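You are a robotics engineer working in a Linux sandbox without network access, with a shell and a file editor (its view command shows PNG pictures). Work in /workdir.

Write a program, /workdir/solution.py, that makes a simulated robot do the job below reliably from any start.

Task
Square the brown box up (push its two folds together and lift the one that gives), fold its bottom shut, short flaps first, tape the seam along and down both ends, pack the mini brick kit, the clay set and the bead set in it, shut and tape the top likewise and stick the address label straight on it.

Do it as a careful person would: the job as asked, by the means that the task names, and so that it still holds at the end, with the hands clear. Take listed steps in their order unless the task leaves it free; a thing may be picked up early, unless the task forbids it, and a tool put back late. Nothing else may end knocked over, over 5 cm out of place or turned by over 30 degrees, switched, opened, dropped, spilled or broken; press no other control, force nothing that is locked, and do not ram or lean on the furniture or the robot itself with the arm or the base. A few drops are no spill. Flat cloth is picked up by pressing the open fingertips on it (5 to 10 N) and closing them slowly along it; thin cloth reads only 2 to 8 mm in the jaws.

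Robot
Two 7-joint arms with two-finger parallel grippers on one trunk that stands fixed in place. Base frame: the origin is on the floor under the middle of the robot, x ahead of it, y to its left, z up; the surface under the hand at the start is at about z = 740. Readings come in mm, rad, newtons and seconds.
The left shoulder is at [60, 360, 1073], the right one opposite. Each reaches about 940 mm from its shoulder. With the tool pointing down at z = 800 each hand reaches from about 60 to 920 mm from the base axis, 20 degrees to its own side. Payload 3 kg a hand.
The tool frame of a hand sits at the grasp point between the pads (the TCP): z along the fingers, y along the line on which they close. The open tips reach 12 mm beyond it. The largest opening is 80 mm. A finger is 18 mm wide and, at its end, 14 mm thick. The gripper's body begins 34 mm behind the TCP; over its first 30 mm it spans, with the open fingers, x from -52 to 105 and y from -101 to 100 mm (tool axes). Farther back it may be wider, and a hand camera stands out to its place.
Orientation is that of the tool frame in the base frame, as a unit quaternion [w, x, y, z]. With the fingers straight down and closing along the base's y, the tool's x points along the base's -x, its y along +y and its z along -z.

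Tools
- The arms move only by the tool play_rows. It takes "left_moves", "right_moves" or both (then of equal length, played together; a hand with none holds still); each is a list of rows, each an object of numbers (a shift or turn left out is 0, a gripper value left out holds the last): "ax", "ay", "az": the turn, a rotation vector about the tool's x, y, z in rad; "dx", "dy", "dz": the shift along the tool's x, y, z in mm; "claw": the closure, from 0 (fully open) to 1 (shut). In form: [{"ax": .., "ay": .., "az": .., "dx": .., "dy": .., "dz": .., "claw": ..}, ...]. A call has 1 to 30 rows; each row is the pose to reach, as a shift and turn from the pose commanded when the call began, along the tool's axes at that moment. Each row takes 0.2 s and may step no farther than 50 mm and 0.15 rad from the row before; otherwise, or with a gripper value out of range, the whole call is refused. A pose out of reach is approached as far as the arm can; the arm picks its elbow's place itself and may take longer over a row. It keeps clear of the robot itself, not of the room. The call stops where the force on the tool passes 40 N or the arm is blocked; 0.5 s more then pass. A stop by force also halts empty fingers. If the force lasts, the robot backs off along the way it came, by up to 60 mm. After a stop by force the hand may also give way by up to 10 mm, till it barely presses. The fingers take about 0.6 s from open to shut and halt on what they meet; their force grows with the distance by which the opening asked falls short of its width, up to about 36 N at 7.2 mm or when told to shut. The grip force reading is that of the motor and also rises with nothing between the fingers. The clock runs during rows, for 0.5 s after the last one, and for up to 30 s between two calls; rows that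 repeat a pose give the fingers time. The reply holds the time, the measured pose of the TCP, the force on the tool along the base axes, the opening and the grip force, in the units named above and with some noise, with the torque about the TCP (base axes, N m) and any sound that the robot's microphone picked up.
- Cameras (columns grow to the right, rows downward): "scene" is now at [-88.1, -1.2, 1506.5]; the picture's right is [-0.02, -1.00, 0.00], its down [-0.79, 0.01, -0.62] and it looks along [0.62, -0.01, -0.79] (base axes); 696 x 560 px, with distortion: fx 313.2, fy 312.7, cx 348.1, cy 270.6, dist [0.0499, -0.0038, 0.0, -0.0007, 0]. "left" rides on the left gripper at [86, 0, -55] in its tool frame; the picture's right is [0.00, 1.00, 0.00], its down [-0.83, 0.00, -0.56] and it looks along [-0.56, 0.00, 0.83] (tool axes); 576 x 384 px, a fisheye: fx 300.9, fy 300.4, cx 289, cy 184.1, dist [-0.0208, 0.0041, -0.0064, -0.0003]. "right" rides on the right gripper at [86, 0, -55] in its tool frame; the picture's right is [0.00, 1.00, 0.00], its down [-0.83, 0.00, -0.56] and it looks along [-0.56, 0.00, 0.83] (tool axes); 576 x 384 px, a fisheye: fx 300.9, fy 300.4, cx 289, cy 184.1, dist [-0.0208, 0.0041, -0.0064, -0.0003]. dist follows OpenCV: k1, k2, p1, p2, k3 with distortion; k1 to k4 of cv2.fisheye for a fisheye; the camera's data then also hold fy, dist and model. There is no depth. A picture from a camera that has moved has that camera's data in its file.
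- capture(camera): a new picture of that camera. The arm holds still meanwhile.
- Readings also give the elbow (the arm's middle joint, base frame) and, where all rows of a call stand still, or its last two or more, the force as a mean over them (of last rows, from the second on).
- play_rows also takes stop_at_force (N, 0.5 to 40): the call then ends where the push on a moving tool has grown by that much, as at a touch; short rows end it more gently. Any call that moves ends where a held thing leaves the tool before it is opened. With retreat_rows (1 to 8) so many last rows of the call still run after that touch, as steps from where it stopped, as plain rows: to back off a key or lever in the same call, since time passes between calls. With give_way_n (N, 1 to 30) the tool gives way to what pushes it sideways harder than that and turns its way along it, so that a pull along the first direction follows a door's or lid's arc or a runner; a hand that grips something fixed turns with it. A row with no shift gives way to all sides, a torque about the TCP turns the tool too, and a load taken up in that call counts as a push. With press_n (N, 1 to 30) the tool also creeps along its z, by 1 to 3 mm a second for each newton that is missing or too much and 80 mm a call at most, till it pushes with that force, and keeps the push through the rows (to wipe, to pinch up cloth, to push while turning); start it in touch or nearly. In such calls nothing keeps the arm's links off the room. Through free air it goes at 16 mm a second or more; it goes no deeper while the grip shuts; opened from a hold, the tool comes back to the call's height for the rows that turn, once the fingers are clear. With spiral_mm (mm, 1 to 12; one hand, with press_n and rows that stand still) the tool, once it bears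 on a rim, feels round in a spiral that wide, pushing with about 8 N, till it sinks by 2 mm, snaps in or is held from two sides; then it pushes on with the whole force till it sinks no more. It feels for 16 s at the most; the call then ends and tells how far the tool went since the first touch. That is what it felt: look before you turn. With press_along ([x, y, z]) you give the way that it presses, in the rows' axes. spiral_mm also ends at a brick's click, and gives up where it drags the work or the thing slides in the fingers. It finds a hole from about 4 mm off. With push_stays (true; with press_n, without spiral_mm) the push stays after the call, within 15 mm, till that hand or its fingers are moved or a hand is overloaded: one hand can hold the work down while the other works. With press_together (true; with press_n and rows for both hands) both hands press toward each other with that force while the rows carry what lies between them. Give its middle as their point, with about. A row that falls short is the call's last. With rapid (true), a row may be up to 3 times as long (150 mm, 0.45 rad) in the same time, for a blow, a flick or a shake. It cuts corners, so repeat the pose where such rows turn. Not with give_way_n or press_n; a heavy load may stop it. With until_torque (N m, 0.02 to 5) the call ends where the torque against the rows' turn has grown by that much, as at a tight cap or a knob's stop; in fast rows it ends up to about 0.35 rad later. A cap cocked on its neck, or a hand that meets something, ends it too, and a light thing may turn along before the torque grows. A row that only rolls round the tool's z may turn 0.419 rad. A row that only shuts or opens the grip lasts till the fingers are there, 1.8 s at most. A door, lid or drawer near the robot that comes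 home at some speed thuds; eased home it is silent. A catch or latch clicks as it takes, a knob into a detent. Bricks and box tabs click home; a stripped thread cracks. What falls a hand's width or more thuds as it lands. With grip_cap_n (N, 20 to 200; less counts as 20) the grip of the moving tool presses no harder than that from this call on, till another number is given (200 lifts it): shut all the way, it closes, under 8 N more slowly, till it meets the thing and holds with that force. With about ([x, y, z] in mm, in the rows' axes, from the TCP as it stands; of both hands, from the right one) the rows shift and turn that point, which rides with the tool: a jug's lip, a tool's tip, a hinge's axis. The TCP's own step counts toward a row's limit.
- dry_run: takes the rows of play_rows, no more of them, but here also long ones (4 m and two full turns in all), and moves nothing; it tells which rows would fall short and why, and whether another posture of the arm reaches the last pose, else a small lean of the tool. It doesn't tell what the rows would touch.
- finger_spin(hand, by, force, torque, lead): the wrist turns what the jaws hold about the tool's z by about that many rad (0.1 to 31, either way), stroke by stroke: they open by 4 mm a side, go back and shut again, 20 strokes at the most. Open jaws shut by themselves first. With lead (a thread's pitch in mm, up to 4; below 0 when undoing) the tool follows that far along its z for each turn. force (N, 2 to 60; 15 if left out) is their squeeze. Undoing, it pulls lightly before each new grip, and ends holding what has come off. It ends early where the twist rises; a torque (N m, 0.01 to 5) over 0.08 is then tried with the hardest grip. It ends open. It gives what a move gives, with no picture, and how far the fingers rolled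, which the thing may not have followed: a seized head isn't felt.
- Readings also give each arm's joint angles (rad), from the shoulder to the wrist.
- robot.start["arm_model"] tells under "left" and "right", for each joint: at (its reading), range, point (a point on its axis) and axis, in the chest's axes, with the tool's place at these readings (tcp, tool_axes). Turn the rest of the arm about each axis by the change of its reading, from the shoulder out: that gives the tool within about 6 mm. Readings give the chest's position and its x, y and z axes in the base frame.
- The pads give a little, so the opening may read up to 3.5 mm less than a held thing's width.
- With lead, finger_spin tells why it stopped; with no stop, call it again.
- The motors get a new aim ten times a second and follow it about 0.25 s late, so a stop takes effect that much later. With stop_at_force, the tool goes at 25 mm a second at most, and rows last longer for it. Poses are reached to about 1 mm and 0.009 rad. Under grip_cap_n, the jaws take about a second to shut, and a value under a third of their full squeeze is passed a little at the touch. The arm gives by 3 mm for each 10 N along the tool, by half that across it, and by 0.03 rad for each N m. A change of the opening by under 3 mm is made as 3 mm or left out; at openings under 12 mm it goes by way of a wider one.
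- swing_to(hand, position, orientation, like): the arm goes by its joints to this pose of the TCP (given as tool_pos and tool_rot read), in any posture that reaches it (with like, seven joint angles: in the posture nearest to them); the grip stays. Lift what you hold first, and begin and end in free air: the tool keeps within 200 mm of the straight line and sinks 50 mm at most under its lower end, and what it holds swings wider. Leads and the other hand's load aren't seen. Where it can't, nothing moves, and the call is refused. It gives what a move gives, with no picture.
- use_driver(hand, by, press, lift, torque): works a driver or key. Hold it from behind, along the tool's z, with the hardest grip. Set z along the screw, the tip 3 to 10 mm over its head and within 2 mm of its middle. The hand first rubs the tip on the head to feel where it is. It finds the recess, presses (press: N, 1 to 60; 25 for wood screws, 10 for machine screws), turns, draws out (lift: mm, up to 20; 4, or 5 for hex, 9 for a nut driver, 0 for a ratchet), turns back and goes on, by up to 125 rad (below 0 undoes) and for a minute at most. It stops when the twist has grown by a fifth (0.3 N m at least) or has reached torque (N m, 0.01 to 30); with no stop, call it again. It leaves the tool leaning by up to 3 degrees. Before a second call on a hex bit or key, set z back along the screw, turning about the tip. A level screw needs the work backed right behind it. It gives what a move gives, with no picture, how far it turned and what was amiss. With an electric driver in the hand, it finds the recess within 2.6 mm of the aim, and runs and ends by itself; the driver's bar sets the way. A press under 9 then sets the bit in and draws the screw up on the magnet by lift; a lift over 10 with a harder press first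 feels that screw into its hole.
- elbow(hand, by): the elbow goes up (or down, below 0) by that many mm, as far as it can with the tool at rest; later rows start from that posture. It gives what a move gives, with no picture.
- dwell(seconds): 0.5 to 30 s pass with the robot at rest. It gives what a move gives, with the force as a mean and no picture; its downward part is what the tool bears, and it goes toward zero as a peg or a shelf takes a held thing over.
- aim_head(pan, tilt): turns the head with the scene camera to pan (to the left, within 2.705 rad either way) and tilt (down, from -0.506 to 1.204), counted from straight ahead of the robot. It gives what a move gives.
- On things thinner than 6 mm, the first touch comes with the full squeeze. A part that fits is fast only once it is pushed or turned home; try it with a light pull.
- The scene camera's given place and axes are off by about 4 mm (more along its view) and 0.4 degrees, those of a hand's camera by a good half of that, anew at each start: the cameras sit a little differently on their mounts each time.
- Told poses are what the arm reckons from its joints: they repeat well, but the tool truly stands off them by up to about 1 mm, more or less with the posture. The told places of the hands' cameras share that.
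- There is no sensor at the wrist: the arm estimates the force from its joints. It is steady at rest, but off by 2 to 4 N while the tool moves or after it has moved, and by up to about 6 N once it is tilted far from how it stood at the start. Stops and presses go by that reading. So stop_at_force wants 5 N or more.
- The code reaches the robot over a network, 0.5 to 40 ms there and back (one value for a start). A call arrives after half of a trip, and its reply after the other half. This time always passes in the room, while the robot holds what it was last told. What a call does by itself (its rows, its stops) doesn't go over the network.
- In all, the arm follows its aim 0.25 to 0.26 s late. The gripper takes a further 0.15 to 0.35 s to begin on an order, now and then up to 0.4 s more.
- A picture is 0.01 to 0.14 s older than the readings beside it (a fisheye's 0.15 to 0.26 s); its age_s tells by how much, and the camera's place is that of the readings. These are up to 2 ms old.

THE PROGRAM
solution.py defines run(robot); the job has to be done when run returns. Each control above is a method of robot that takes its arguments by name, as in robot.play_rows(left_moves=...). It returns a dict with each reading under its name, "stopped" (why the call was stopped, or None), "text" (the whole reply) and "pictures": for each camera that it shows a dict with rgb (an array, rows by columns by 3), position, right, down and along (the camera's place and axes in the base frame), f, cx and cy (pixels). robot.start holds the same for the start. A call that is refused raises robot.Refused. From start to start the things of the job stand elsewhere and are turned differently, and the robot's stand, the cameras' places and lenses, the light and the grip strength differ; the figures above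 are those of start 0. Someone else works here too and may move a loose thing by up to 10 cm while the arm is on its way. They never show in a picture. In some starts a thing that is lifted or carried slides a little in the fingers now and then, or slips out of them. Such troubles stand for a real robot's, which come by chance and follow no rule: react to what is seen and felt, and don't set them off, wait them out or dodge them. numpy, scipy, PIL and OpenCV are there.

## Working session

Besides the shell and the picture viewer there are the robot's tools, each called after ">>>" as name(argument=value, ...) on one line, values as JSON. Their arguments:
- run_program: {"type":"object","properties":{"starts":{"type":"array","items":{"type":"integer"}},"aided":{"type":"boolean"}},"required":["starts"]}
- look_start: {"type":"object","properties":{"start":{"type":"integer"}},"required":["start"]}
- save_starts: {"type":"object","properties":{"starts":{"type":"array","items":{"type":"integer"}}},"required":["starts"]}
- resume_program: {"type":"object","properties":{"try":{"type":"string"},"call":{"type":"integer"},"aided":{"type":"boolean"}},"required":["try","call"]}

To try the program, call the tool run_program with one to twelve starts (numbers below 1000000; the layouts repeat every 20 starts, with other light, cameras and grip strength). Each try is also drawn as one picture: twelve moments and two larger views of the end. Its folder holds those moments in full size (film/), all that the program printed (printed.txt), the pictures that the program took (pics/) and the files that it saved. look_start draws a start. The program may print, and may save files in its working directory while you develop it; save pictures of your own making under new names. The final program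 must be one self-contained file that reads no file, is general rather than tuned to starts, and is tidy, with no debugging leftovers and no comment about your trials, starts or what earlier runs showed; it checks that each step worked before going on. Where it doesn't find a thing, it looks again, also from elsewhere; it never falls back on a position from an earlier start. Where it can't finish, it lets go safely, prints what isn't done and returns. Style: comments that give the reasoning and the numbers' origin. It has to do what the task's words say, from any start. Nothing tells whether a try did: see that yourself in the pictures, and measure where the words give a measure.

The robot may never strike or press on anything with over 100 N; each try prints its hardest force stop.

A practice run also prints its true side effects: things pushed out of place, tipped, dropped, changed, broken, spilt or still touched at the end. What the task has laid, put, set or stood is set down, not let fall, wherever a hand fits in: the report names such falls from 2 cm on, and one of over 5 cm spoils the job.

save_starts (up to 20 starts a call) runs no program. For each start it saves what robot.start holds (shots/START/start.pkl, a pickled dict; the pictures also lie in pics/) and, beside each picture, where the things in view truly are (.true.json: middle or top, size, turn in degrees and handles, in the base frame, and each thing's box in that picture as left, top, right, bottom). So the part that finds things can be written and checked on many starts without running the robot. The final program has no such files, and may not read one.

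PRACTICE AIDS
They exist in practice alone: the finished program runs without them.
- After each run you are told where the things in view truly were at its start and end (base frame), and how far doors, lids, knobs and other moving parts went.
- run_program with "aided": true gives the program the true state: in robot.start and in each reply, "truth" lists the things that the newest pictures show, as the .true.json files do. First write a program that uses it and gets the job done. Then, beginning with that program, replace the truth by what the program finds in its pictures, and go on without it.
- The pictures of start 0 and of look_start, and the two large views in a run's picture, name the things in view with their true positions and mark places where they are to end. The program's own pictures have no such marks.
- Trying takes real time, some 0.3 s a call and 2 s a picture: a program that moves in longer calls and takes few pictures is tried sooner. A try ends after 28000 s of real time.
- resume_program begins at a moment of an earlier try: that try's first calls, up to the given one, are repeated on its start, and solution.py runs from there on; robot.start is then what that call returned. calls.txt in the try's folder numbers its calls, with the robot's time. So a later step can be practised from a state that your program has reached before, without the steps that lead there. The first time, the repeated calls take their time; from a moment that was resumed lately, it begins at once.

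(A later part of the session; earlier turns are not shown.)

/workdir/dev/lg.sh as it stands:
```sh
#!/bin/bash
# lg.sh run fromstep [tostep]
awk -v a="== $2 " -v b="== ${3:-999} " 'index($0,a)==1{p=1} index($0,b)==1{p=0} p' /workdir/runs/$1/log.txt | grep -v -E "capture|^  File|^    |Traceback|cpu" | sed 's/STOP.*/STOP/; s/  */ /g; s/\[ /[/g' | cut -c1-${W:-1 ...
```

View /workdir/runs/047_start27/film.png

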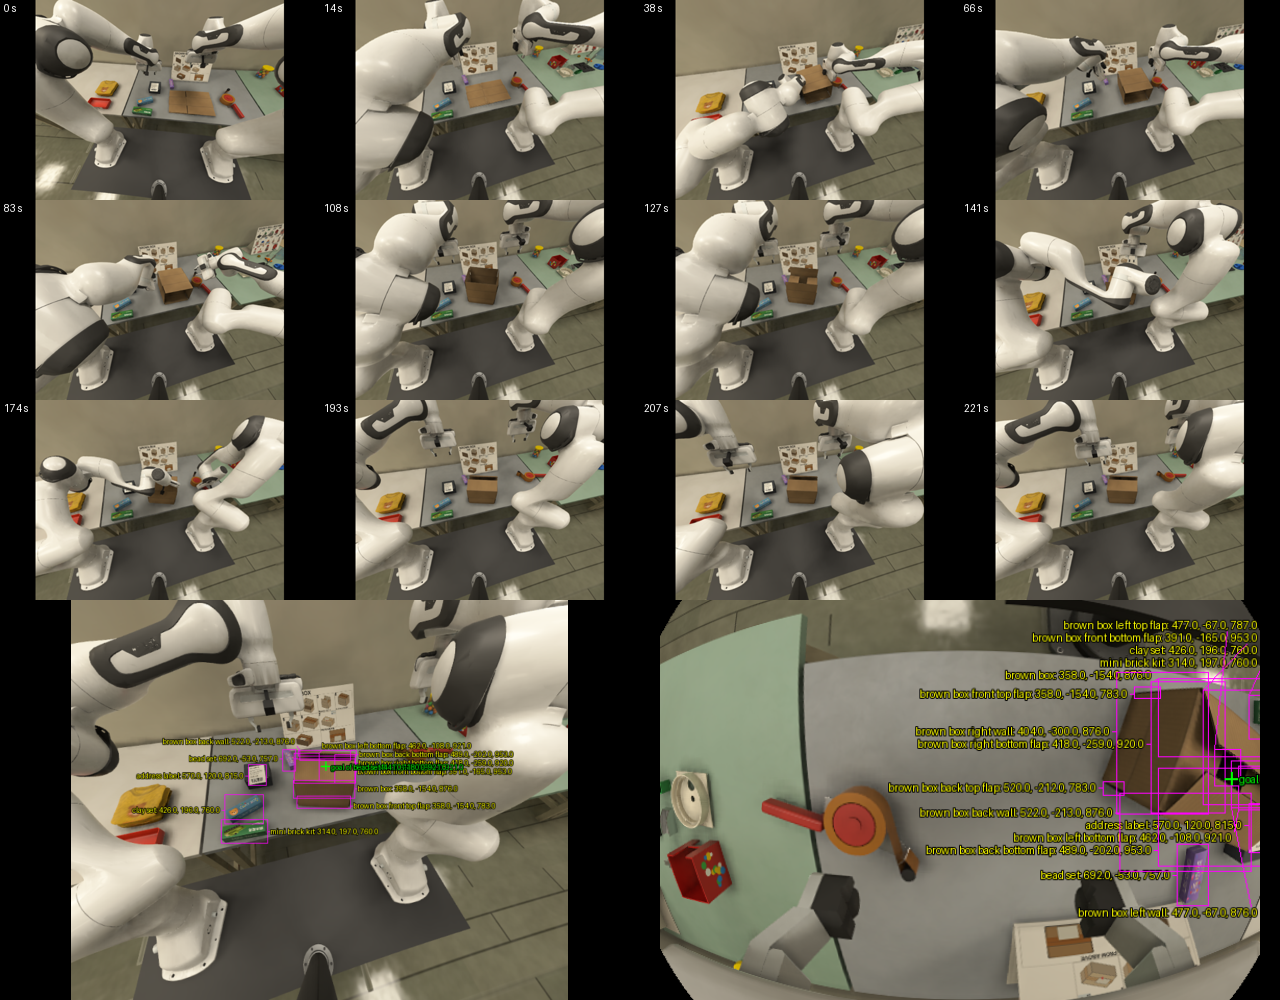

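```bash
cd /workdir; W=400 dev/lg.sh 047_start38 1 5 | sed 's/box\[\([^]]*\)\] \(y[^ ]*\) \(w[^ ]*\).*/B[\1] \2 \3/' | grep -v "feel\|^$" | head -78 | cut -c1-330 | awk '{ if ($0 ~ /out of reach|fall short/) print; else print substr($0,1,140)}'
```

```text
== 1 reach_folds (call 12, 5s)
 #13 11s enter L[387 -203 1130] F[0 0 0] w64.1 B[394 -231 742] y-86 w2
 #14 13s swing swing_to R[404 -426 1130] F[0 0 -1] w79.9 qr[1. -1.2 -0.8 2.5 -0.8 1.6 -1.1] 
 #15 14s enter L[387 -203 1130] F[0 -1 0] w64.1 R[404 -426 1130] F[0 0 -1] w64.1 
 #16 dry left_moves right_moves ok
 #17 16s slide L[389 -207 862] F[-1 1 1] w64.1 R[404 -426 863] F[0 -1 0] w64.1 
 find brown box: [399. -314.5 94.3] (0.1s) err [-0.9 1.3 0.3]
 #21 18s slide L[390 -205 774] F[-1 0 0] w64.1 R[407 -424 774] F[0 1 2] w64.1 
 #29 25s slide L[331 -199 763] F[2 -2 8] w63.5 R[406 -405 765] F[6 -3 16] w63.5 B[342 -222 743] y-71 w2
 #30 27s slide L[330 -198 862] F[-1 -1 1] w64.1 R[404 -405 862] F[0 0 -1] w64.1 B[341 -221 742] y-71 w2
 find brown box: [368.1 -300.2 109.5] (0.3s) err [-0.5 1.2 0.5]
 #34 30s rise L[329 -198 1130] F[0 0 0] w64.1 R[404 -405 1130] F[-1 1 -1] w64.1 
 #35 32s enter L[331 -197 1130] F[0 0 0] w64.1 R[405 -404 1130] F[0 0 -1] w64.1 
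 #36 dry left_moves right_moves ok
 #37 33s slide L[331 -197 863] F[-1 0 0] w64.1 R[405 -404 862] F[-2 0 0] w64.1 
 find brown box: [367.9 -299.6 109.5] (0.3s) err [-0.7 1.8 0.5]
 #41 35s slide L[331 -196 773] F[0 0 1] w64.1 R[404 -403 774] F[0 0 0] w64.1 
 #48 41s slide L[318 -196 763] F[2 4 7] w63.9 R[392 -404 765] F[7 -1 14] w63.7 B[329 -222 742] y-71 w2
 #49 42s slide L[316 -196 862] F[-1 0 0] w64.1 R[389 -404 862] F[0 -1 -1] w64.1 B[328 -222 742] y-71 w2
 find brown box: [354. -300.4 109.4] (0.3s) err [-1.6 2. 0.4]
 #53 45s rise L[316 -196 1130] F[0 0 0] w64.1 R[390 -404 1130] F[1 -1 0] w64.1 
 #54 46s enter R[428 -510 1130] F[1 0 0] w48.1 
 #55 49s swing swing_to L[280 -90 1130] F[-1 0 0] w64.1 ql[-0.3 -0.8 1.1 2.2 0.8 1.3 -0.7] 
 #56 50s enter L[280 -90 1130] F[-1 0 0] w48.1 R[427 -510 1130] F[1 2 -1] w48.1 
 #57 dry left_moves right_moves ok
 #58 52s reach_folds L[280 -89 853] F[0 -1 1] w48.1 R[427 -509 856] F[1 -1 -1] w48.1 
 find brown box: [353.9 -302. 109.6] (0.1s) err [-1.8 0.4 0.6]
== 2 open_up (call 61, 52s)
 #62 54s open_up L[278 -89 760] F[-2 0 1] w48.1 R[429 -513 762] F[0 0 -1] w48.1 B[328 -222 742] y-71 w2
 #67 58s open_up L[279 -92 754] F[-1 0 0] w48.1 R[428 -511 757] F[-1 0 0] w48.1 
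 #72 62s open_up L[283 -102 754] F[-6 9 3] w48.2 R[425 -504 771] F[5 -7 -1] w48.1 T[0.1 -0.1 -0.5] B[328 -223 746] y-71 w2
 #73 63s open_up L[283 -102 754] F[-9 19 5] w48.2 R[425 -504 771] F[8 -17 0] w48.1 B[329 -224 742] y-71 w7
 #74 65s open_up L[286 -111 758] F[-4 6 -1] w48.2 R[426 -504 815] F[2 -6 -1] w48.2 T[0. -0.4 -0.4] B[332 -233 745] y-71 w21
 #75 71s open_up L[325 -219 756] F[0 6 0] w47.9 R[414 -472 915] F[3 -5 3] w48.1 B[381 -369 766] y-70 w90
== 3 set_creases (call 75, 71s)
 #76 72s set_creases R[415 -473 888] F[3 -5 1] w48.1 B[383 -373 753] y-70 w99
 #89 84s set_creases L[288 -116 1026] F[-1 0 -1] w48.1 R[415 -471 865] F[-1 0 11] w48.1 B[383 -376 742] y-70 w106
 #90 88s set_creases R[381 -378 866] F[2 0 -4] w48.1 B[377 -357 742] y-71 w135
 #91 95s set_creases dwell 
 #92 99s set_creases R[415 -473 880] F[-1 0 -2] w48.1 T[0.3 -0.3 -0.2] B[377 -358 742] y-70 w95
 #93 101s set_creases R[425 -501 1010] F[0 1 0] w48.1 B[377 -358 742] y-70 w91
 #94 102s rise L[287 -117 1130] F[0 -1 0] w48.1 R[425 -501 1130] F[0 1 -1] w48.1 
 #95 106s enter L[425 -107 1129] F[-1 0 0] w79.9 R[425 -587 1130] F[-1 3 1] w79.9 T[-0.4 -0.1 -0.2] 
 #96 dry left_moves right_moves ok
 refit [370.2 -347.6 109.6] -> [373. -357. 109.6] skew -1.8 flaps [-1. 3. -1. -1. 1. 1. -2. -2.] match 0.91 true [376. -356. 828.5 -70. 0. ]
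== 4 turn_bottom_up (call 99, 106s)
 #100 118s enter R[419 -535 1130] F[0 2 2] w29.9 T[-0.3 -0.2 -0.3] 
 #101 120s swing swing_to L[296 -190 1130] F[-1 0 0] w79.9 ql[-0.3 -1.1 1.4 2.3 1.4 0.6 -1.1] 
 #102 122s enter L[296 -190 1130] F[-1 1 -1] w29.9 R[419 -535 1130] F[0 2 2] w29.9 T[-0. -0.4 -0.3] 
 #103 dry left_moves right_moves ok
 #104 123s approach L[296 -189 976] F[1 0 -1] w29.9 R[419 -534 976] F[-2 2 2] w29.9 T[0. -0.6 -0.3] 
 refit [373. -357. 109.6] -> [375.7 -353.8 109.3] skew -1.9 flaps [-2. 1. -1. 0. 2. -2. -2. 0.] match 0.77 true [376. -356. 828.5 -70. 0. ]
 #108 126s carry L[309 -224 866] F[0 0 0] w29.9 R[407 -500 866] F[-1 0 0] w29.9 T[0.1 -0.5 -0.2] 
 #115 133s carry L[311 -233 1032] F[-4 9 -1] w30.1 R[403 -493 1033] F[2 -10 -1] w30.1 T[0. -0.5 -0.5] 
 #116 134s carry L[332 -213 1033] F[-4 12 0] w30.1 R[409 -478 1035] F[2 -13 1] w29.9 T[0.1 -0.8 -0.2] gap150(15, 10) ql[-1.7 -0.3 2.9 1.8 2.8 -0.3 -3.1] qr[0.8 -1.2 -1.3 2.5 -0.4 1.3 -1.9] | left hand out of reach, approached as far as the arm can: row 3 (row 3: joint 3, 5 at its end (1 is at the shoulder); short by 6.0 mm and 0
<run_path>.Stopped: a pose was out of reach
 #117 135s clear_hands L[331 -213 1063] F[-3 10 0] w30.1 T[-0.1 0.1 -0.4] R[408 -476 1034] F[2 -8 -1] w29.9 T[0.1 -0.7 -0.2] B[377 -358 742]
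 #118 136s rise L[331 -213 1063] F[-3 10 0] w30.1 T[-0.2 0.1 -0.4] R[408 -476 1034] F[2 -8 -1] w29.9 T[0.1 -0.7 -0.2] 
 #119 138s grip L[330 -213 1063] F[-3 7 -2] w79.7 R[408 -476 1034] F[0 -6 0] w29.9 T[-0.1 -0.8 -0.2] B[377 -358 742] y-70 w82
 #120 139s clear_hands L[330 -212 1062] F[-4 10 -2] w79.7 T[0.2 -0.1 -0.4] R[407 -475 1064] F[2 -9 2] w29.7 T[-0.1 -0.6 -0.4] B[377 -358 742
 #121 140s rise R[407 -472 1129] F[-2 0 0] w29.9 T[0.1 -0.5 -0.4] B[377 -358 742] y-70 w84
 #122 142s grip R[407 -472 1129] F[-1 0 0] w79.9 T[0.1 -0.5 -0.3] B[377 -358 742] y-70 w74
 #123 143s rise L[332 -215 1064] F[0 0 -1] w79.6 R[407 -472 1129] F[-1 1 0] w79.9 T[0.1 -0.5 -0.3] 
 #124 147s enter R[498 -436 1130] F[-1 0 0] w79.9 B[377 -358 742] y-70 w74
 #125 152s swing swing_to L[490 120 1130] F[1 0 1] w79.6 ql[-1.5 0. 2. 1.9 0.1 1.6 0.4] 
 #126 153s enter L[490 120 1130] F[0 0 0] w79.6 R[499 -436 1129] F[-1 0 1] w79.9 
 #127 dry left_moves right_moves ok
 MOVED brown box [377.0, -358.0, 742.0] -> [315.0, -422.0, 742.0] yaw -70.0->-74.0 tilt 0 hand at 413
 find tape gun: NO (0.2s)
 #131 155s enter L[400 190 1160] F[1 -1 -1] w79.6 R[408 -366 1160] F[1 1 0] w79.9 B[315 -422 742] y-74 w74
 #132 dry left_moves right_moves ok
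 find tape gun: NO (0.1s)
 #136 157s enter R[589 -506 1159] F[0 1 2] w79.9 
 #137 160s swing swing_to L[548 67 1160] F[0 0 0] w79.6 ql[-0.4 0.5 1.2 1.5 -0.2 1.7 0.7] 
 #138 161s enter L[547 67 1160] F[0 0 0] w79.6 R[589 -506 1158] F[1 2 0] w79.9 
 #139 dry left_moves right_moves ok
 find tape gun: [463. -610.7 25.2] (0.2s) err [0. 1.3 0.2]
 #143 164s enter L[427 -117 1130] F[1 0 0] w79.6 R[427 -592 1128] F[-2 1 1] w79.9 
```

```bash
cd /workdir; ls src dev; wc -l src/*; cat src/1_* src/2_*
```

```text
dev:
all.sh
base0.py
build.py
c2.py
c3.py
cal.py
col.py
core.py
crop.py
dbg.py
e1.py
e10.py
e11.py
e2.py
e3.py
e4.py
e5.py
e6.py
e7.py
e8.py
e9.py
ed.py
harness.py
kin.py
kin2.py
l1.py
l2.py
lay.py
layouts.pkl
lg.sh
lib.py
log.txt
maps.py
mk.sh
mock.py
mont.py
ortho.py
p1.py
r1.py
r2.py
r3.py
r4.py
rec.py
replay.py
show.sh
slides.py
study.py
study2.py
study3.py
survey.py
t1.py
t2.py
t3.py
t4.py
t5.py
t6.py
t7.py
t8.py
t9.py
tools.py
v1.py
v2.py
v3.py
v4.py
v5.py
x1.py
x2.py
x3.py
x4.py
x5.py
x6.py

src:
1_geometry.py
2_arms.py
3_vision.py
4_things.py
5_paths.py
6_rig.py
7_plan.py
8_job.py
   123 src/1_geometry.py
   118 src/2_arms.py
   176 src/3_vision.py
   251 src/4_things.py
   320 src/5_paths.py
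   248 src/6_rig.py
   144 src/7_plan.py
   683 src/8_job.py
  2063 total
"""Square, close, tape, pack and label a cardboard box with two arms.

Lengths are mm, angles degrees (joints rad), forces N, all in the base frame.  A pose is a pair
(position, rotation matrix).  A place is (x, y, yaw) on the table.
"""
import contextlib
import itertools
import math
import re

import cv2
import numpy as np
from scipy.spatial.distance import cdist
from scipy.spatial.transform import Rotation

X, Y, Z = np.eye(3)
HANDS = ("left", "right")
TABLE = 740.0


class Trouble(Exception):
    """A step did not work and cannot be mended."""


# ---------------------------------------------------------------------------------- geometry
def vec(*parts):
    return np.array(parts, float)


def norm(v):
    return float(np.linalg.norm(v))


def unit(v):
    return np.asarray(v, float) / norm(v)


def cosd(angle):
    return math.cos(math.radians(angle))


def sind(angle):
    return math.sin(math.radians(angle))


def wrap(angle, period=360):
    return (angle + period / 2) % period - period / 2


def apart(place, other):
    """How far two places differ, a degree counting as 2 mm."""
    return math.hypot(*(place - other)[:2], 2 * wrap(place[2] - other[2]))


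def heading(yaw):
    return vec(cosd(yaw), sind(yaw), 0)


def yaw_of(v):
    return math.degrees(math.atan2(v[1], v[0]))


def turn(axis, angle):
    return Rotation.from_rotvec(unit(axis) * math.radians(angle)).as_matrix()


def rotvec(R):
    return Rotation.from_matrix(R).as_rotvec()


def lean(toward, angle=0.0):
    """Fingers down, tipped by `angle` toward a level direction; the camera is on the other side."""
    z = toward * sind(angle) - Z * cosd(angle)
    x = -toward * cosd(angle) - Z * sind(angle)
    return np.column_stack([x, np.cross(z, x), z])


def put(point, R, spot):
    """The pose with orientation R in which `spot` (tool axes) is at `point`."""
    return point - R @ spot, R


def blend(a, b, share):
    return (a[0] + (b[0] - a[0]) * share,
            a[1] @ Rotation.from_rotvec(rotvec(a[1].T @ b[1]) * share).as_matrix())


def subdivide(paths, shift, swing):
    """Cuts the hands' paths into the same number of steps of at most `shift` mm and `swing` rad."""
    out = {hand: [path[0]] for hand, path in paths.items()}
    for ends in zip(*(zip(path, path[1:]) for path in paths.values())):
        n = max(1, math.ceil(max(max(norm(b[0] - a[0]) / shift, norm(rotvec(a[1].T @ b[1])) / swing)
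                                 for a, b in ends) - 1e-6))
        for hand, (a, b) in zip(paths, ends):
            out[hand] += [blend(a, b, (k + 1) / n) for k in range(n)]
    return out


def raised(pose, height):
    return vec(pose[0][0], pose[0][1], max(pose[0][2], height)), pose[1]


def shifted(pose, shift):
    return pose[0] + shift, pose[1]


def brick(xs, ys, zs):
    """The corners of an axis-parallel block."""
    return np.array(list(itertools.product(xs, ys, zs)), float)


def drum(x, y, radius, zs):
    """Corners that stand for an upright cylinder."""
    return np.array([(x + radius * cosd(a), y + radius * sind(a), z)
                     for a in range(0, 360, 15) for z in zs])


def placed(parts, place):
    """Parts given about a point on the table, moved to `place`."""
    R = turn(Z, place[2])
    return [part @ R.T + (place[0], place[1], TABLE) for part in parts]


# ---------------------------------------------------------------------------------- the arms
# Balls (x, y, z, radius; tool axes) that wrap the gripper's body, camera and wrist.
HAND_BALLS = np.array([(0, 70, -70, 38), (0, -70, -70, 38), (0, 0, -70, 46), (90, 0, -65, 22),
                       (0, 0, -125, 55), (0, 0, -175, 58), (0, 0, -235, 55)], float)


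class Arm:
    """One arm's kinematics, for many postures at once.

    The robot follows rows with the least joint motion, so where a path takes the joints depends on
    the posture it starts from.  Playing the path here first shows which postures stay off the limits.
    """

    def __init__(self, start, hand):
        model = start["arm_model"][hand]
        chest, origin = np.array(start["chest axes"]).T, np.array(start["chest position"])
        self.zero = np.array(model["at"])
        self.low, self.high = np.array(model["range"]).T
        self.points = np.array(model["point"]) @ chest.T + origin
        self.axes = np.array([unit(a) for a in model["axis"]]) @ chest.T
        self.tcp = chest @ model["tcp"] + origin
        self.tool = Rotation.from_matrix(chest @ np.array(model["tool_axes"]).T).as_matrix()
        self.cross = np.array([np.cross(np.eye(3), a) for a in self.axes])

    def forward(self, q):
        """TCP, tool axes, joint points and joint axes of the postures q."""
        angle = (q - self.zero)[..., None, None]
        turns = np.eye(3) + np.sin(angle) * self.cross + (1 - np.cos(angle)) * (self.cross @ self.cross)
        R = turns[:, 0]
        points, axes = [np.broadcast_to(self.points[0], (len(q), 3))], [R @ self.axes[0]]
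        for j in range(1, 7):
            points.append(points[-1] + R @ (self.points[j] - self.points[j - 1]))
            axes.append(R @ self.axes[j])
            R = R @ turns[:, j]
        tcp = points[-1] + R @ (self.tcp - self.points[6])
        return tcp, R @ self.tool, np.stack(points, 1), np.stack(axes, 1)

    def approach(self, q, pose, damping=1e-4):
        """One least-motion step toward a pose; also the miss (m or rad) before that step."""
        tcp, R, points, axes = self.forward(q)
        twist = pose[1] @ R.transpose(0, 2, 1)
        sine = (twist - twist.transpose(0, 2, 1))[:, (2, 0, 1), (1, 2, 0)] / 2
        size = np.linalg.norm(sine, axis=1) + 1e-12
        angle = np.arctan2(size, (np.trace(twist, axis1=1, axis2=2) - 1) / 2)
        miss = np.hstack([(pose[0] - tcp) / 1000, sine * (angle / size)[:, None]])
        jacobian_t = np.concatenate([np.cross(axes, tcp[:, None] - points) / 1000, axes], 2)
        gram = jacobian_t.transpose(0, 2, 1) @ jacobian_t + damping * np.eye(6)
        step = (jacobian_t @ np.linalg.solve(gram, miss[..., None]))[..., 0]
        step *= np.minimum(1, 0.5 / (np.abs(step).max(1, keepdims=True) + 1e-9))
        return np.clip(q + step, self.low, self.high), np.abs(miss).max(1)

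    def postures(self, pose, tries=140):
        """A spread of the postures that reach a pose."""
        q = self.low + (self.high - self.low) * np.random.default_rng(0).uniform(0.1, 0.9, (tries, 7))
        for k in range(28):
            q, miss = self.approach(q, pose, 1e-2 if k < 18 else 1e-5)
        found = np.zeros((0, 7))
        for posture in q[miss < 1e-3]:
            if (np.abs(found - posture).max(1) > 0.12).all():
                found = np.vstack([found, posture])
        return found

    def follow(self, q, poses):
        """Plays a path of short steps from the postures q.  Gives each one's ease and its postures along the way.

        Ease is the least distance (rad) to a joint limit; it is cut where joints race (near a
        singularity), where the elbow hangs low over the table and where the path is not reached.
        """
        ease, trail = np.full(len(q), 0.5), []
        for pose in poses:
            before = q
            for _ in range(2):
                q = self.approach(q, pose)[0]
            tcp, _, points, _ = self.forward(q)
            room = np.minimum(q - self.low, self.high - q)
            room[:, 3] = np.minimum(room[:, 3], q[:, 3] - 0.47)  # there the arm is straight
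            room[:, 5] = np.minimum(room[:, 5], abs(q[:, 5]) - 0.1)  # past a straight wrist, postures are unforeseeable
            ease = np.minimum.reduce([ease, room.min(1), 0.75 - 1.5 * np.abs(q - before).max(1),
                                      0.6 - np.linalg.norm(tcp - pose[0], axis=1) / 3, (points[:, 3, 2] - 1000) / 200])
            trail.append(q)
        return ease, np.array(trail)

    def balls(self, q):
        """Centres (one row of them for each posture) and radii of balls that wrap the arm."""
        tcp, R, points, axes = self.forward(q)
        shoulder, elbow, wrist = points[:, 1], points[:, 3], points[:, 5]
        back = axes[:, 4] * np.sign(((elbow - wrist) * axes[:, 4]).sum(1, keepdims=True))
        links = [shoulder - Z * 110, shoulder - Z * 220, wrist + back * 300, wrist + back * 210]
        links += [shoulder + (points[:, 2] - shoulder) * share for share in (0.35, 0.7)]
        for side in (1, -1):  # the joints' housings stand out along their axes
            links += [shoulder + side * 60 * axes[:, 1], elbow + side * 58 * axes[:, 3],
                      wrist + side * 35 * axes[:, 5], wrist + back * 105 + side * 35 * axes[:, 5]]
        hand = tcp[:, None] + np.einsum("nij,kj->nki", R, HAND_BALLS[:, :3])
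        return np.concatenate([np.stack(links, 1), hand], 1), np.r_[[63] * len(links), HAND_BALLS[:, 3]]


def gaps(left, right):
    """The least distance between the arms for each pair of postures; centres are by (step, posture, ball)."""
    least = np.inf
    for a, b in zip(left[0], right[0]):
        spans = cdist(a.reshape(-1, 3), b.reshape(-1, 3)).reshape(*a.shape[:2], *b.shape[:2])
        least = np.minimum(least, (spans - left[1][:, None, None] - right[1]).min((1, 3)))
    return least


def hand_points(opening):
    """Points (tool axes) that cover the fingers, the gripper's body, its camera and the wrist."""
    inner = opening / 2
    ring = np.array([(cosd(a), sind(a), 0) for a in range(0, 360, 30)])
    return np.vstack([
        brick((-9, 9), (-inner - 14, -inner, inner, inner + 14), (12, -5)),
        brick((-10, 10), (-inner - 25, inner + 25), (-25,)),
        brick((-25, 25), np.linspace(-101, 101, 7), (-37, -70, -105)),
        brick((-52,), (-16, 16), (-45, -85)),
        brick((50, 75, 105), (-12, 12), (-50, -80)),
        ring * 70 - Z * 130, ring * 62 - Z * 200, ring * 62 - Z * 270])
```

```bash
cd /workdir; cat src/3_* src/4_*
```

```text
# ---------------------------------------------------------------------------------- seeing
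# Hue, saturation and brightness ranges after dividing the picture by the table's grey.  The
# saturation bounds lie half-way between a thing's own and the table's, which puts outlines right.
COLOURS = {
    "brown": ((20, 44), (0.26, 0.60), (0.2, 9)),
    "green": ((85, 160), (0.17, 9), (0.2, 9)),
    "blue": ((185, 225), (0.15, 9), (0.25, 9)),
    "purple": ((250, 325), (0.15, 9), (0.25, 9)),
    "red": ((-16, 14), (0.45, 9), (0.3, 9)),
    "black": ((-20, 340), (0, 0.4), (0, 0.8)),
    "white": ((-20, 340), (0, 0.22), (1.24, 9)),
}
GLOSSY = ("green", "blue", "purple", "red")


class View:
    """A picture redrawn as a pinhole camera's, so that straight edges are straight."""

    FOCAL, WIDTH, HEIGHT = 300.0, 840, 560

    def __init__(self, pic, balls, cast=None, shift=0.0):
        self.eye = np.array(pic["position"], float) + shift
        self.axes = np.array([pic["right"], pic["down"], pic["along"]], float)
        self.error = 2.0 if pic["model"] == "fisheye" else 7.0  # mm on the table, from the cameras' mounts
        x, y = np.meshgrid((np.arange(self.WIDTH) - self.WIDTH / 2) / self.FOCAL,
                           (np.arange(self.HEIGHT) - self.HEIGHT / 2) / self.FOCAL)
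        column, row = self.distort(pic, x, y)
        rgb = cv2.remap(cv2.GaussianBlur(pic["rgb"].astype(np.float32), (0, 0), 0.6), column, row,
                        cv2.INTER_LINEAR)
        rows, columns = pic["rgb"].shape[:2]
        self.valid = (column > 1) & (column < columns - 2) & (row > 1) & (row < rows - 2)
        rays = (np.dstack([x, y, np.ones_like(x)]) @ self.axes).astype(np.float32)
        rays /= np.linalg.norm(rays, axis=2, keepdims=True)
        for centre, radius in balls:  # what the robot hides tells nothing
            distance = norm(centre - self.eye)
            if distance > radius:
                toward = unit(centre - self.eye).astype(np.float32)
                self.valid &= rays @ toward < math.sqrt(1 - (radius / distance) ** 2)
        ground = self.eye + rays * ((TABLE - self.eye[2]) / np.minimum(rays[..., 2:], -1e-3))
        self.near = (np.abs(ground[..., 0] - 900) < 740) & (np.abs(ground[..., 1] + 160) < 620)
        middle = self.valid & (np.abs(ground[..., 0] - 530) < 230) & (np.abs(ground[..., 1] + 150) < 400)
        self.grey = self.table_grey(rgb[middle][::7] + 1, cast)
        self.hsv = cv2.cvtColor((rgb / self.grey).astype(np.float32), cv2.COLOR_RGB2HSV)
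        self.hsv[..., 0] -= 360 * (self.hsv[..., 0] > 340)

    @staticmethod
    def distort(pic, x, y):
        k, r = pic["dist"], np.hypot(x, y) + 1e-9
        if pic["model"] == "fisheye":
            t = np.arctan(r)
            scale = t * np.polyval([k[3], k[2], k[1], k[0], 1], t * t) / r
            x, y = x * scale, y * scale
        else:
            scale = np.polyval([k[4], k[1], k[0], 1], r * r)
            x, y = (x * scale + 2 * k[2] * x * y + k[3] * (r * r + 2 * x * x),
                    y * scale + 2 * k[3] * x * y + k[2] * (r * r + 2 * y * y))
        return (pic["f"] * x + pic["cx"]).astype(np.float32), (pic["fy"] * y + pic["cy"]).astype(np.float32)

    @staticmethod
    def table_grey(samples, cast):
        """The table's colour: the median of the nearly grey samples.  A known cast is kept."""
        tint = np.log(samples / (1.0 if cast is None else cast))
        grey = samples[np.ptp(tint, axis=1) < (0.33 if cast is None else 0.15)]
        if len(grey) < 300:
            return vec(125, 120, 110) if cast is None else cast
        level = np.median(grey, 0)
        return level if cast is None else cast * level.sum() / cast.sum()

    def depth(self, points):
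        return np.maximum((points - self.eye) @ self.axes[2], 15)

    def pixels(self, points):
        across = (points - self.eye) @ self.axes[:2].T
        return across / self.depth(points)[..., None] * self.FOCAL + (self.WIDTH / 2, self.HEIGHT / 2)

    def at_height(self, pixels, z):
        rays = np.c_[(pixels - (self.WIDTH / 2, self.HEIGHT / 2)) / self.FOCAL, np.ones(len(pixels))] @ self.axes
        return self.eye + rays * (z - self.eye[2]) / np.minimum(rays[:, 2:], -1e-3)

    def mask(self, colour):
        low, high = np.array(COLOURS[colour], float).T
        hsv = self.hsv.copy()
        if colour in GLOSSY:  # glare adds white, which thins the colour as much as it brightens it
            hsv[..., 1] *= np.maximum(hsv[..., 2], 1)
        return cv2.inRange(hsv, low, high) // 255 * self.valid.astype(np.uint8)

    def silhouette(self, parts):
        image = np.zeros(self.valid.shape, np.uint8)
        for part in parts:
            hull = cv2.convexHull(np.round(self.pixels(part) * 16).astype(np.int32))
            cv2.fillConvexPoly(image, hull, 1, shift=4)
        return image

    def blobs(self, mask, bridge):
        """The outlines of the patches of a mask that lie over the work table, the largest first."""
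        mask = cv2.morphologyEx(mask * self.near, cv2.MORPH_OPEN, np.ones((2, 2), np.uint8), anchor=(0, 0))
        mask = cv2.morphologyEx(mask, cv2.MORPH_CLOSE, np.ones((bridge, bridge), np.uint8))
        found = cv2.findContours(mask, cv2.RETR_EXTERNAL, cv2.CHAIN_APPROX_SIMPLE)[0]
        return sorted((c for c in found if cv2.contourArea(c) > 25), key=cv2.contourArea, reverse=True)


def sample(image, pixels):
    pixels = pixels.astype(np.float32)
    return cv2.remap(image.astype(np.float32), pixels[..., 0], pixels[..., 1], cv2.INTER_LINEAR)


def cover(views, masks, parts):
    """The share of what the views see of the parts that lies on the masks."""
    shown = [view.silhouette(parts) * view.valid for view in views]
    return sum((area * mask).sum() for area, mask in zip(shown, masks)) / (sum(area.sum() for area in shown) + 1)


def outline(view, parts):
    """Points on the outline of a set of convex parts.

    Gives their weights on the corners, their outward normals, and the share of its edge that each stands for.
    """
    weights, normals, shares, first = [], [], [], 0
    count = sum(len(part) for part in parts)
    for part in parts:
        pixels, depth = view.pixels(part), view.depth(part)
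        hull = cv2.convexHull(pixels.astype(np.float32), returnPoints=False)[:, 0]
        for a, b in zip(hull, np.roll(hull, -1)):
            edge = pixels[b] - pixels[a]
            n = min(60, round(norm(edge) / 4))
            if n and min(depth[a], depth[b]) > 15:
                share = (np.arange(n) + 0.5) / n
                w = np.zeros((n, count))
                w[:, first + a], w[:, first + b] = 1 - share, share
                weights.append(w)
                normals += [unit((edge[1], -edge[0]))] * n
                shares += [min(norm(part[b] - part[a]) / 60, 1) / max(n, 6)] * n
        first += len(part)
    if not weights:
        return np.zeros((0, count)), np.zeros((0, 2)), np.zeros(0)
    weights, normals = np.vstack(weights), np.array(normals)
    beyond = (view.pixels(weights @ np.vstack(parts)) + 2.5 * normals)[None]
    free = (sample(view.silhouette(parts), beyond)[0] < 0.1) & (sample(view.valid, beyond)[0] > 0.9)
    return weights[free], normals[free], np.array(shares)[free]


def fit(views, masks, shape, guess, spread, reaches=(24, 16, 10, 6, 4, 4)):
    """Moves the parameters of shape(x) (convex parts) till its outline lies on the masks' edges.

    Across each point of the outline the mask is summed over a short line, which tells how far off the
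    edge is.  `spread` is how far each parameter may plausibly be from the guess.  Gives the
    parameters, the share of the visible outline that lies on an edge, and their uncertainty.
    """
    guess, spread = np.array(guess, float), np.array(spread, float)
    x = guess.copy()
    for reach in reaches:
        parts = shape(x)
        corners = np.vstack(parts)
        nudged = [np.vstack(shape(x + 0.1 * step)) for step in np.eye(len(x))]
        gram, pull = np.diag(spread ** -2), (guess - x) / spread ** 2
        seen = agreed = 0
        for view, mask in zip(views, masks):
            weights, normals, shares = outline(view, parts)
            if not len(weights):
                continue
            points = weights @ corners
            pixels, zoom = view.pixels(points), view.FOCAL / view.depth(points)
            step = np.maximum(zoom, 1)  # the lines go by pixels, or by mm where these are longer
            line = pixels[:, None] + (normals * step[:, None])[:, None] * np.arange(-reach, reach + 1)[:, None]
            profile, clear = sample(mask, line), sample(view.valid, line).min(1) > 0.9
            offset = profile.sum(1) - reach - 0.5
            edge = clear & (profile[:, 0] > 0.5) & (profile[:, -1] < 0.5)
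            slope = np.column_stack([((view.pixels(weights @ c) - pixels) * normals).sum(1) for c in nudged]) * 10
            # The points of an edge err together, so a whole edge counts as three measurements.
            trust = 3 * shares * edge / (1 + (view.error * zoom) ** 2) / (1 + (offset / (0.4 * reach)) ** 2)
            gram += slope.T @ (slope * trust[:, None])
            pull += slope.T @ (offset * step * trust)
            seen += shares @ clear
            agreed += shares @ (edge & (np.abs(offset) < 3))
        x += np.linalg.solve(gram, pull)
    return x, agreed / (seen + 0.5), np.sqrt(np.diag(np.linalg.inv(gram)))
# ---------------------------------------------------------------------------------- the things
SETS = {"brick kit": ("green", 170, 56, 40), "clay set": ("blue", 150, 52, 40), "bead set": ("purple", 130, 40, 34)}
LABEL_LENGTH, LABEL_WIDTH, FEEDER_HEIGHT = 114, 76, 75

# The tape gun lies on its side, x from the handle to the roller.
GUN_RED = [brick((-153, -25), (-26, -9), (14, 46)), drum(34, 7.5, 36, (54, 55))]
GUN_BODY = [brick((-153, -20), (-28, -6), (0, 47)), drum(34, 7.5, 55, (0, 58)), brick((60, 154), (-63, -15), (0, 56))]
GUN_GRIP, GUN_ROLLER, ROLLER_RADIUS = vec(-45, -17, 29), vec(141.5, -50.5, 29), 12

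# The box: half its outer length, width and height, the board, and the flaps' length.
HALF_LONG, HALF_WIDE, HALF_HIGH, BOARD, FLAP = 123.5, 88.5, 52.75, 3.5, 86
SHORT_HINGE, LONG_HINGE = 47, 51  # heights of the flaps' creases over the box's middle
FLAT_LONG, FLAT_WIDE = 205, 137   # half the outline of the box as it comes
FLAT_ANGLE = 2.2                  # and the angle between its walls then
FLAT = brick((-FLAT_LONG, FLAT_LONG), (-FLAT_WIDE, FLAT_WIDE), (0, 2 * BOARD))
FLAT[:4, 2] += 170 * sind(FLAT_ANGLE)  # its right fold stands off the table


class Thing:
    """Something that lies on the table: `shape` is what shows in its colour, `body` what is in the way."""

    def __init__(self, name, colour, shape, body=None):
        self.name, self.colour, self.shape, self.body = name, colour, shape, body or shape
        self.place = None

    def mask(self, view):
        return view.mask(self.colour)

    def masks(self, views, place):
        """Its colour in each view.  Print leaves holes in that, so a one-piece thing's patch is filled out."""
        masks = []
        for view in views:
            mask = self.mask(view)
            if len(self.shape) == 1:
                expected = view.silhouette(placed(self.shape, place))
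                size = 2 * round(math.sqrt(expected.sum()) / 8) + 3
                count, patches = cv2.connectedComponents(mask * cv2.dilate(expected, np.ones((size, size))))
                inside = np.bincount(patches[expected > 0], minlength=count)
                whole = np.bincount(patches.ravel(), minlength=count)
                own = ((inside > 0.4 * whole) & (whole > 0.01 * expected.sum()) & (np.arange(count) > 0))[patches]
                mask = np.zeros_like(mask)
                if own.any():
                    cv2.fillConvexPoly(mask, cv2.convexHull(cv2.findNonZero(own.astype(np.uint8))), 1)
            masks.append(mask)
        return masks

    def guesses(self, views):
        """Places where a patch of its colour has about its size."""
        part = self.shape[0]
        size, middle = np.ptp(part, axis=0), part.mean(0)
        for view in views:
            for blob in view.blobs(self.mask(view), 5)[:5]:
                ground = view.at_height(blob[:, 0].astype(float), TABLE + middle[2])
                centre, sides, angle = cv2.minAreaRect(ground[:, :2].astype(np.float32))
                along = angle + 90 * (sides[1] > sides[0])
                if 0.55 * size[0] < max(sides) < size[0] + size[2] + 45 and min(sides) < size[1] + size[2] + 45:
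                    for yaw in (along, along + 180)[:len(self.shape)]:
                        yield (*(centre - (turn(Z, yaw) @ middle)[:2]), yaw)

    def find(self, views):
        """Looks where it was last seen, and else everywhere.  Tells whether it was found."""
        best, tried = (0.45, None), []
        for guess in itertools.chain([] if self.place is None else [self.place], self.guesses(views)):
            if any(norm(np.subtract(guess, other)) < 12 for other in tried):
                continue
            tried.append(guess)
            place = guess
            for reaches in ((24, 14, 10, 6), (6, 4, 4)):
                masks = self.masks(views, place)
                place, match, doubt = fit(views, masks, lambda x: placed(self.shape, x), place, (25, 25, 20), reaches)
            if match > best[0] and doubt.max() < 9 and all(cover(views, masks, [part]) > 0.5
                                                           for part in placed(self.shape, place)):
                best = (match, place)
            if best[0] > 0.8:
                break
        if best[1] is not None:
            self.place = best[1]
        return best[1] is not None


class FlatBox(Thing):
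    """The box as it comes; x points to its left fold."""

    def __init__(self):
        super().__init__("brown box", "brown", [FLAT])

    def mask(self, view):
        """Without the slits between its flaps, and without the tape roll, which is nearly as brown but narrow."""
        mask = cv2.morphologyEx(view.mask("brown"), cv2.MORPH_CLOSE, np.ones((5, 5), np.uint8))
        return cv2.morphologyEx(mask, cv2.MORPH_OPEN, cv2.getStructuringElement(cv2.MORPH_ELLIPSE, (13, 13)))


def set_of(name):
    colour, length, width, height = SETS[name]
    return Thing(name, colour, [brick((-length / 2, length / 2), (-width / 2, width / 2), (0, height))])


class Label(Thing):
    """The address label on its feeder; x points from the feeder's back to the label's free end."""

    def __init__(self):
        sheet = brick((-LABEL_LENGTH / 2, LABEL_LENGTH / 2), (-LABEL_WIDTH / 2, LABEL_WIDTH / 2),
                      (FEEDER_HEIGHT - 0.2, FEEDER_HEIGHT))
        super().__init__("address label", "white", [sheet],
                         [brick((-86, 34), (-60, 60), (0, FEEDER_HEIGHT)), brick((34, 57), (-38, 38), (0, FEEDER_HEIGHT))])

    def guesses(self, views):
        """Only white that lies on black is the label; its free end faces the robot."""
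        for x, y, yaw in super().guesses(views):
            place = (x, y, 180 + wrap(yaw, 180))
            frame = [brick((-80, 25), (-55, 55), (FEEDER_HEIGHT,))]
            for view in views:
                rim = view.silhouette(placed(frame, place)) * view.valid * (1 - view.silhouette(placed(self.shape, place)))
                if (rim * view.mask("black")).sum() > 0.45 * rim.sum() > 0:
                    yield place
                    break


class Leaflet(Thing):
    """An A3 board that leans back by 27 degrees; its place is the middle of its foot."""

    def __init__(self):
        board = np.array([(up * sind(27) + t, y, up * cosd(27)) for up in (0, 297) for y in (-210, 210) for t in (0, 2)])
        steps = [brick((z * math.tan(math.radians(27)), 195), (-210, 210), (0, z + 15)) for z in range(0, 260, 15)]
        super().__init__("leaflet", "white", [board], steps)

    def guesses(self, views):
        for view in views:
            for blob in view.blobs(view.mask("white"), 7)[:4]:
                ground = view.at_height(blob[:, 0].astype(float), TABLE)
                foot = ground[ground[:, 0] < ground[:, 0].min() + 110]
                if 620 < foot[:, 0].min() and 250 < np.ptp(foot[:, 1]) < 520:
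                    yield foot[:, 0].min() + 20, (foot[:, 1].min() + foot[:, 1].max()) / 2, 0.0


def table_edge(view):
    """The table's near edge, where the picture turns from dark to light: a point on it and its inward normal."""
    light = (view.hsv[..., 2] > 0.68) * 2.0 - 1
    along = np.arange(-450, 451, 10.0)[:, None]
    best = (-np.inf, None, None)
    for yaw, x in itertools.product(range(-25, 26), range(150, 450, 4)):
        inward, point = heading(yaw), vec(x, -150, TABLE)
        line = point + along * np.cross(Z, inward)
        sides = view.pixels(np.stack([line + inward * d for d in (5, 20, 45, -5, -12, -20)])).astype(int)
        rows, columns = sides[..., 1].clip(0, view.HEIGHT - 1), sides[..., 0].clip(0, view.WIDTH - 1)
        level = light[rows, columns] * view.valid[rows, columns].all(0)
        contrast = level[:3].sum() - level[3:].sum()
        if contrast > best[0]:
            best = (contrast, point, inward)
    return best[1:]


class Box:
    """The squared box.  `u` is its long axis (to the left), `v` the level one across it (away from the robot).

    `tilt` is its turn about u: 0 upright, 90 lying with the top flaps away from the robot, 180 on its
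    top flaps.  `flaps` holds how far each flap is folded in: bottom then top, of each the short ones
    (+u, -u) and the long ones (+v, -v when upright).
    """

    def __init__(self, place, tilt, flaps=(0,) * 8, skew=0.0):
        self.place, self.tilt, self.flaps, self.skew = np.array(place, float), tilt, np.array(flaps, float), skew
        self.u = heading(place[2])
        self.v = np.cross(self.u, Z)
        height = {0: HALF_HIGH, 90: HALF_WIDE, 180: LONG_HINGE + FLAP - 1}[tilt]
        self.centre = vec(place[0], place[1], TABLE + height)
        self.top = self.centre + Z * HALF_HIGH
        self.axes = turn(self.u, tilt) @ np.column_stack([self.v, self.u, Z])
        self.upper = slice(0, 4) if tilt == 180 else slice(4, 8)  # the flaps that point up

    @property
    def splayed(self):
        return bool(self.flaps[self.upper][2:].mean() < -45)

    def with_flaps(self, short, long):
        """The same box with its upper flaps at these angles."""
        flaps = self.flaps.copy()
        flaps[self.upper] = short, short, long, long
        return Box(self.place, self.tilt, flaps, self.skew)

    def moved(self, place, tilt=None):
        return Box(place, self.tilt if tilt is None else tilt, self.flaps, self.skew)

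    def parts(self):
        """The walls as one block, and the flaps."""
        parts = [brick((-HALF_WIDE, HALF_WIDE), (-HALF_LONG, HALF_LONG), (-50.5, 50.5))]
        sides = ((Y, HALF_LONG, SHORT_HINGE, 82), (-Y, HALF_LONG, SHORT_HINGE, 82),
                 (X, HALF_WIDE, LONG_HINGE, 120), (-X, HALF_WIDE, LONG_HINGE, 120))
        for angle, (up, (out, reach, hinge, half)) in zip(self.flaps, itertools.product((-Z, Z), sides)):
            along = up * cosd(angle) - out * sind(angle)
            side = np.cross(out, up)
            board = brick((0, FLAP), (-half, half), (-BOARD / 2, BOARD / 2))
            parts.append(out * (reach - BOARD / 2) + up * hinge + board @ [along, side, np.cross(along, side)])
        shear = np.eye(3) + np.outer(Y, X) * math.tan(math.radians(self.skew))
        return [self.centre + part @ (self.axes @ shear).T for part in parts]

    def holds(self, thing, views):
        """Whether a good part of a set's top shows through the upright box's mouth, and next to none outside it."""
        mouth = self.top + brick((-HALF_WIDE, HALF_WIDE), (-HALF_LONG, HALF_LONG), (0,)) @ self.axes.T
        inside = outside = 0
        for view in views:
            area = view.mask(thing.colour) * (view.depth(self.centre) / view.FOCAL) ** 2
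            near = view.silhouette([self.top + (mouth - self.top) * 1.5])
            inside += (area * view.silhouette([mouth])).sum()
            outside += (area * near * (1 - view.silhouette([mouth]))).sum()
        return inside > 0.2 * np.ptp(thing.shape[0], axis=0)[:2].prod() and outside < 0.1 * inside

    def refit(self, views, spread=8.0, loose=4.0):
        """The box as the views show it, and how well it matches.  `loose` is the doubt in the flaps' angles."""
        def box(x):
            return Box(x[:3], self.tilt, x[4:], x[3])

        masks = [cv2.morphologyEx(view.mask("brown"), cv2.MORPH_CLOSE, np.ones((3, 3), np.uint8)) for view in views]
        x, match, doubt = fit(views, masks, lambda x: box(x).parts(), np.r_[self.place, self.skew, self.flaps],
                              np.r_[spread, spread, spread / 2, 2.0, np.broadcast_to(loose, 8)])
        return box(x), match * (doubt[:3].max() < 3)


class Obstacles:
    """Upright blocks that stand on the table, and the table itself."""

    def __init__(self, things):
        rows = [(*thing.place, *part.min(0), *part.max(0), part.shape[0] > 8) for thing in things for part in thing.body]
        rows = np.array(rows, float).reshape(-1, 10)
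        self.origin, self.cos, self.sin = rows[:, :2], np.cos(np.radians(rows[:, 2])), np.sin(np.radians(rows[:, 2]))
        self.middle, self.half = (rows[:, 3:6] + rows[:, 6:9]) / 2, (rows[:, 6:9] - rows[:, 3:6]) / 2
        self.rounding = rows[:, 9] * self.half[:, 0]  # a drum is a block rounded by its radius

    def room(self, points):
        """The least distance from the points to any block; below 0 inside one."""
        dx, dy = (points[:, None, k] - self.origin[:, k] for k in (0, 1))
        x = np.abs(dx * self.cos + dy * self.sin - self.middle[:, 0]) - self.half[:, 0] + self.rounding
        y = np.abs(dy * self.cos - dx * self.sin - self.middle[:, 1]) - self.half[:, 1] + self.rounding
        side = np.hypot(np.maximum(x, 0), np.maximum(y, 0)) + np.minimum(np.maximum(x, y), 0) - self.rounding
        over = points[:, None, 2] - TABLE - self.middle[:, 2] - self.half[:, 2]
        return float(np.min(np.hypot(np.maximum(side, 0), np.maximum(over, 0)) + np.minimum(np.maximum(side, over), 0),
                            initial=500))


def swept(poses, points):
    """Where the points of a hand come along a path."""
    return np.vstack([p + points @ R.T for p, R in subdivide({"hand": poses}, 25, 0.2)["hand"]])


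def edge_points(parts, spacing=30):
    """Points along the edges of blocks with eight corners."""
    pairs = [(a, a | bit) for a in range(8) for bit in (1, 2, 4) if not a & bit]
    return np.vstack([np.linspace(part[a], part[b], 2 + int(norm(part[b] - part[a]) / spacing))
                      for part in parts for a, b in pairs])
```

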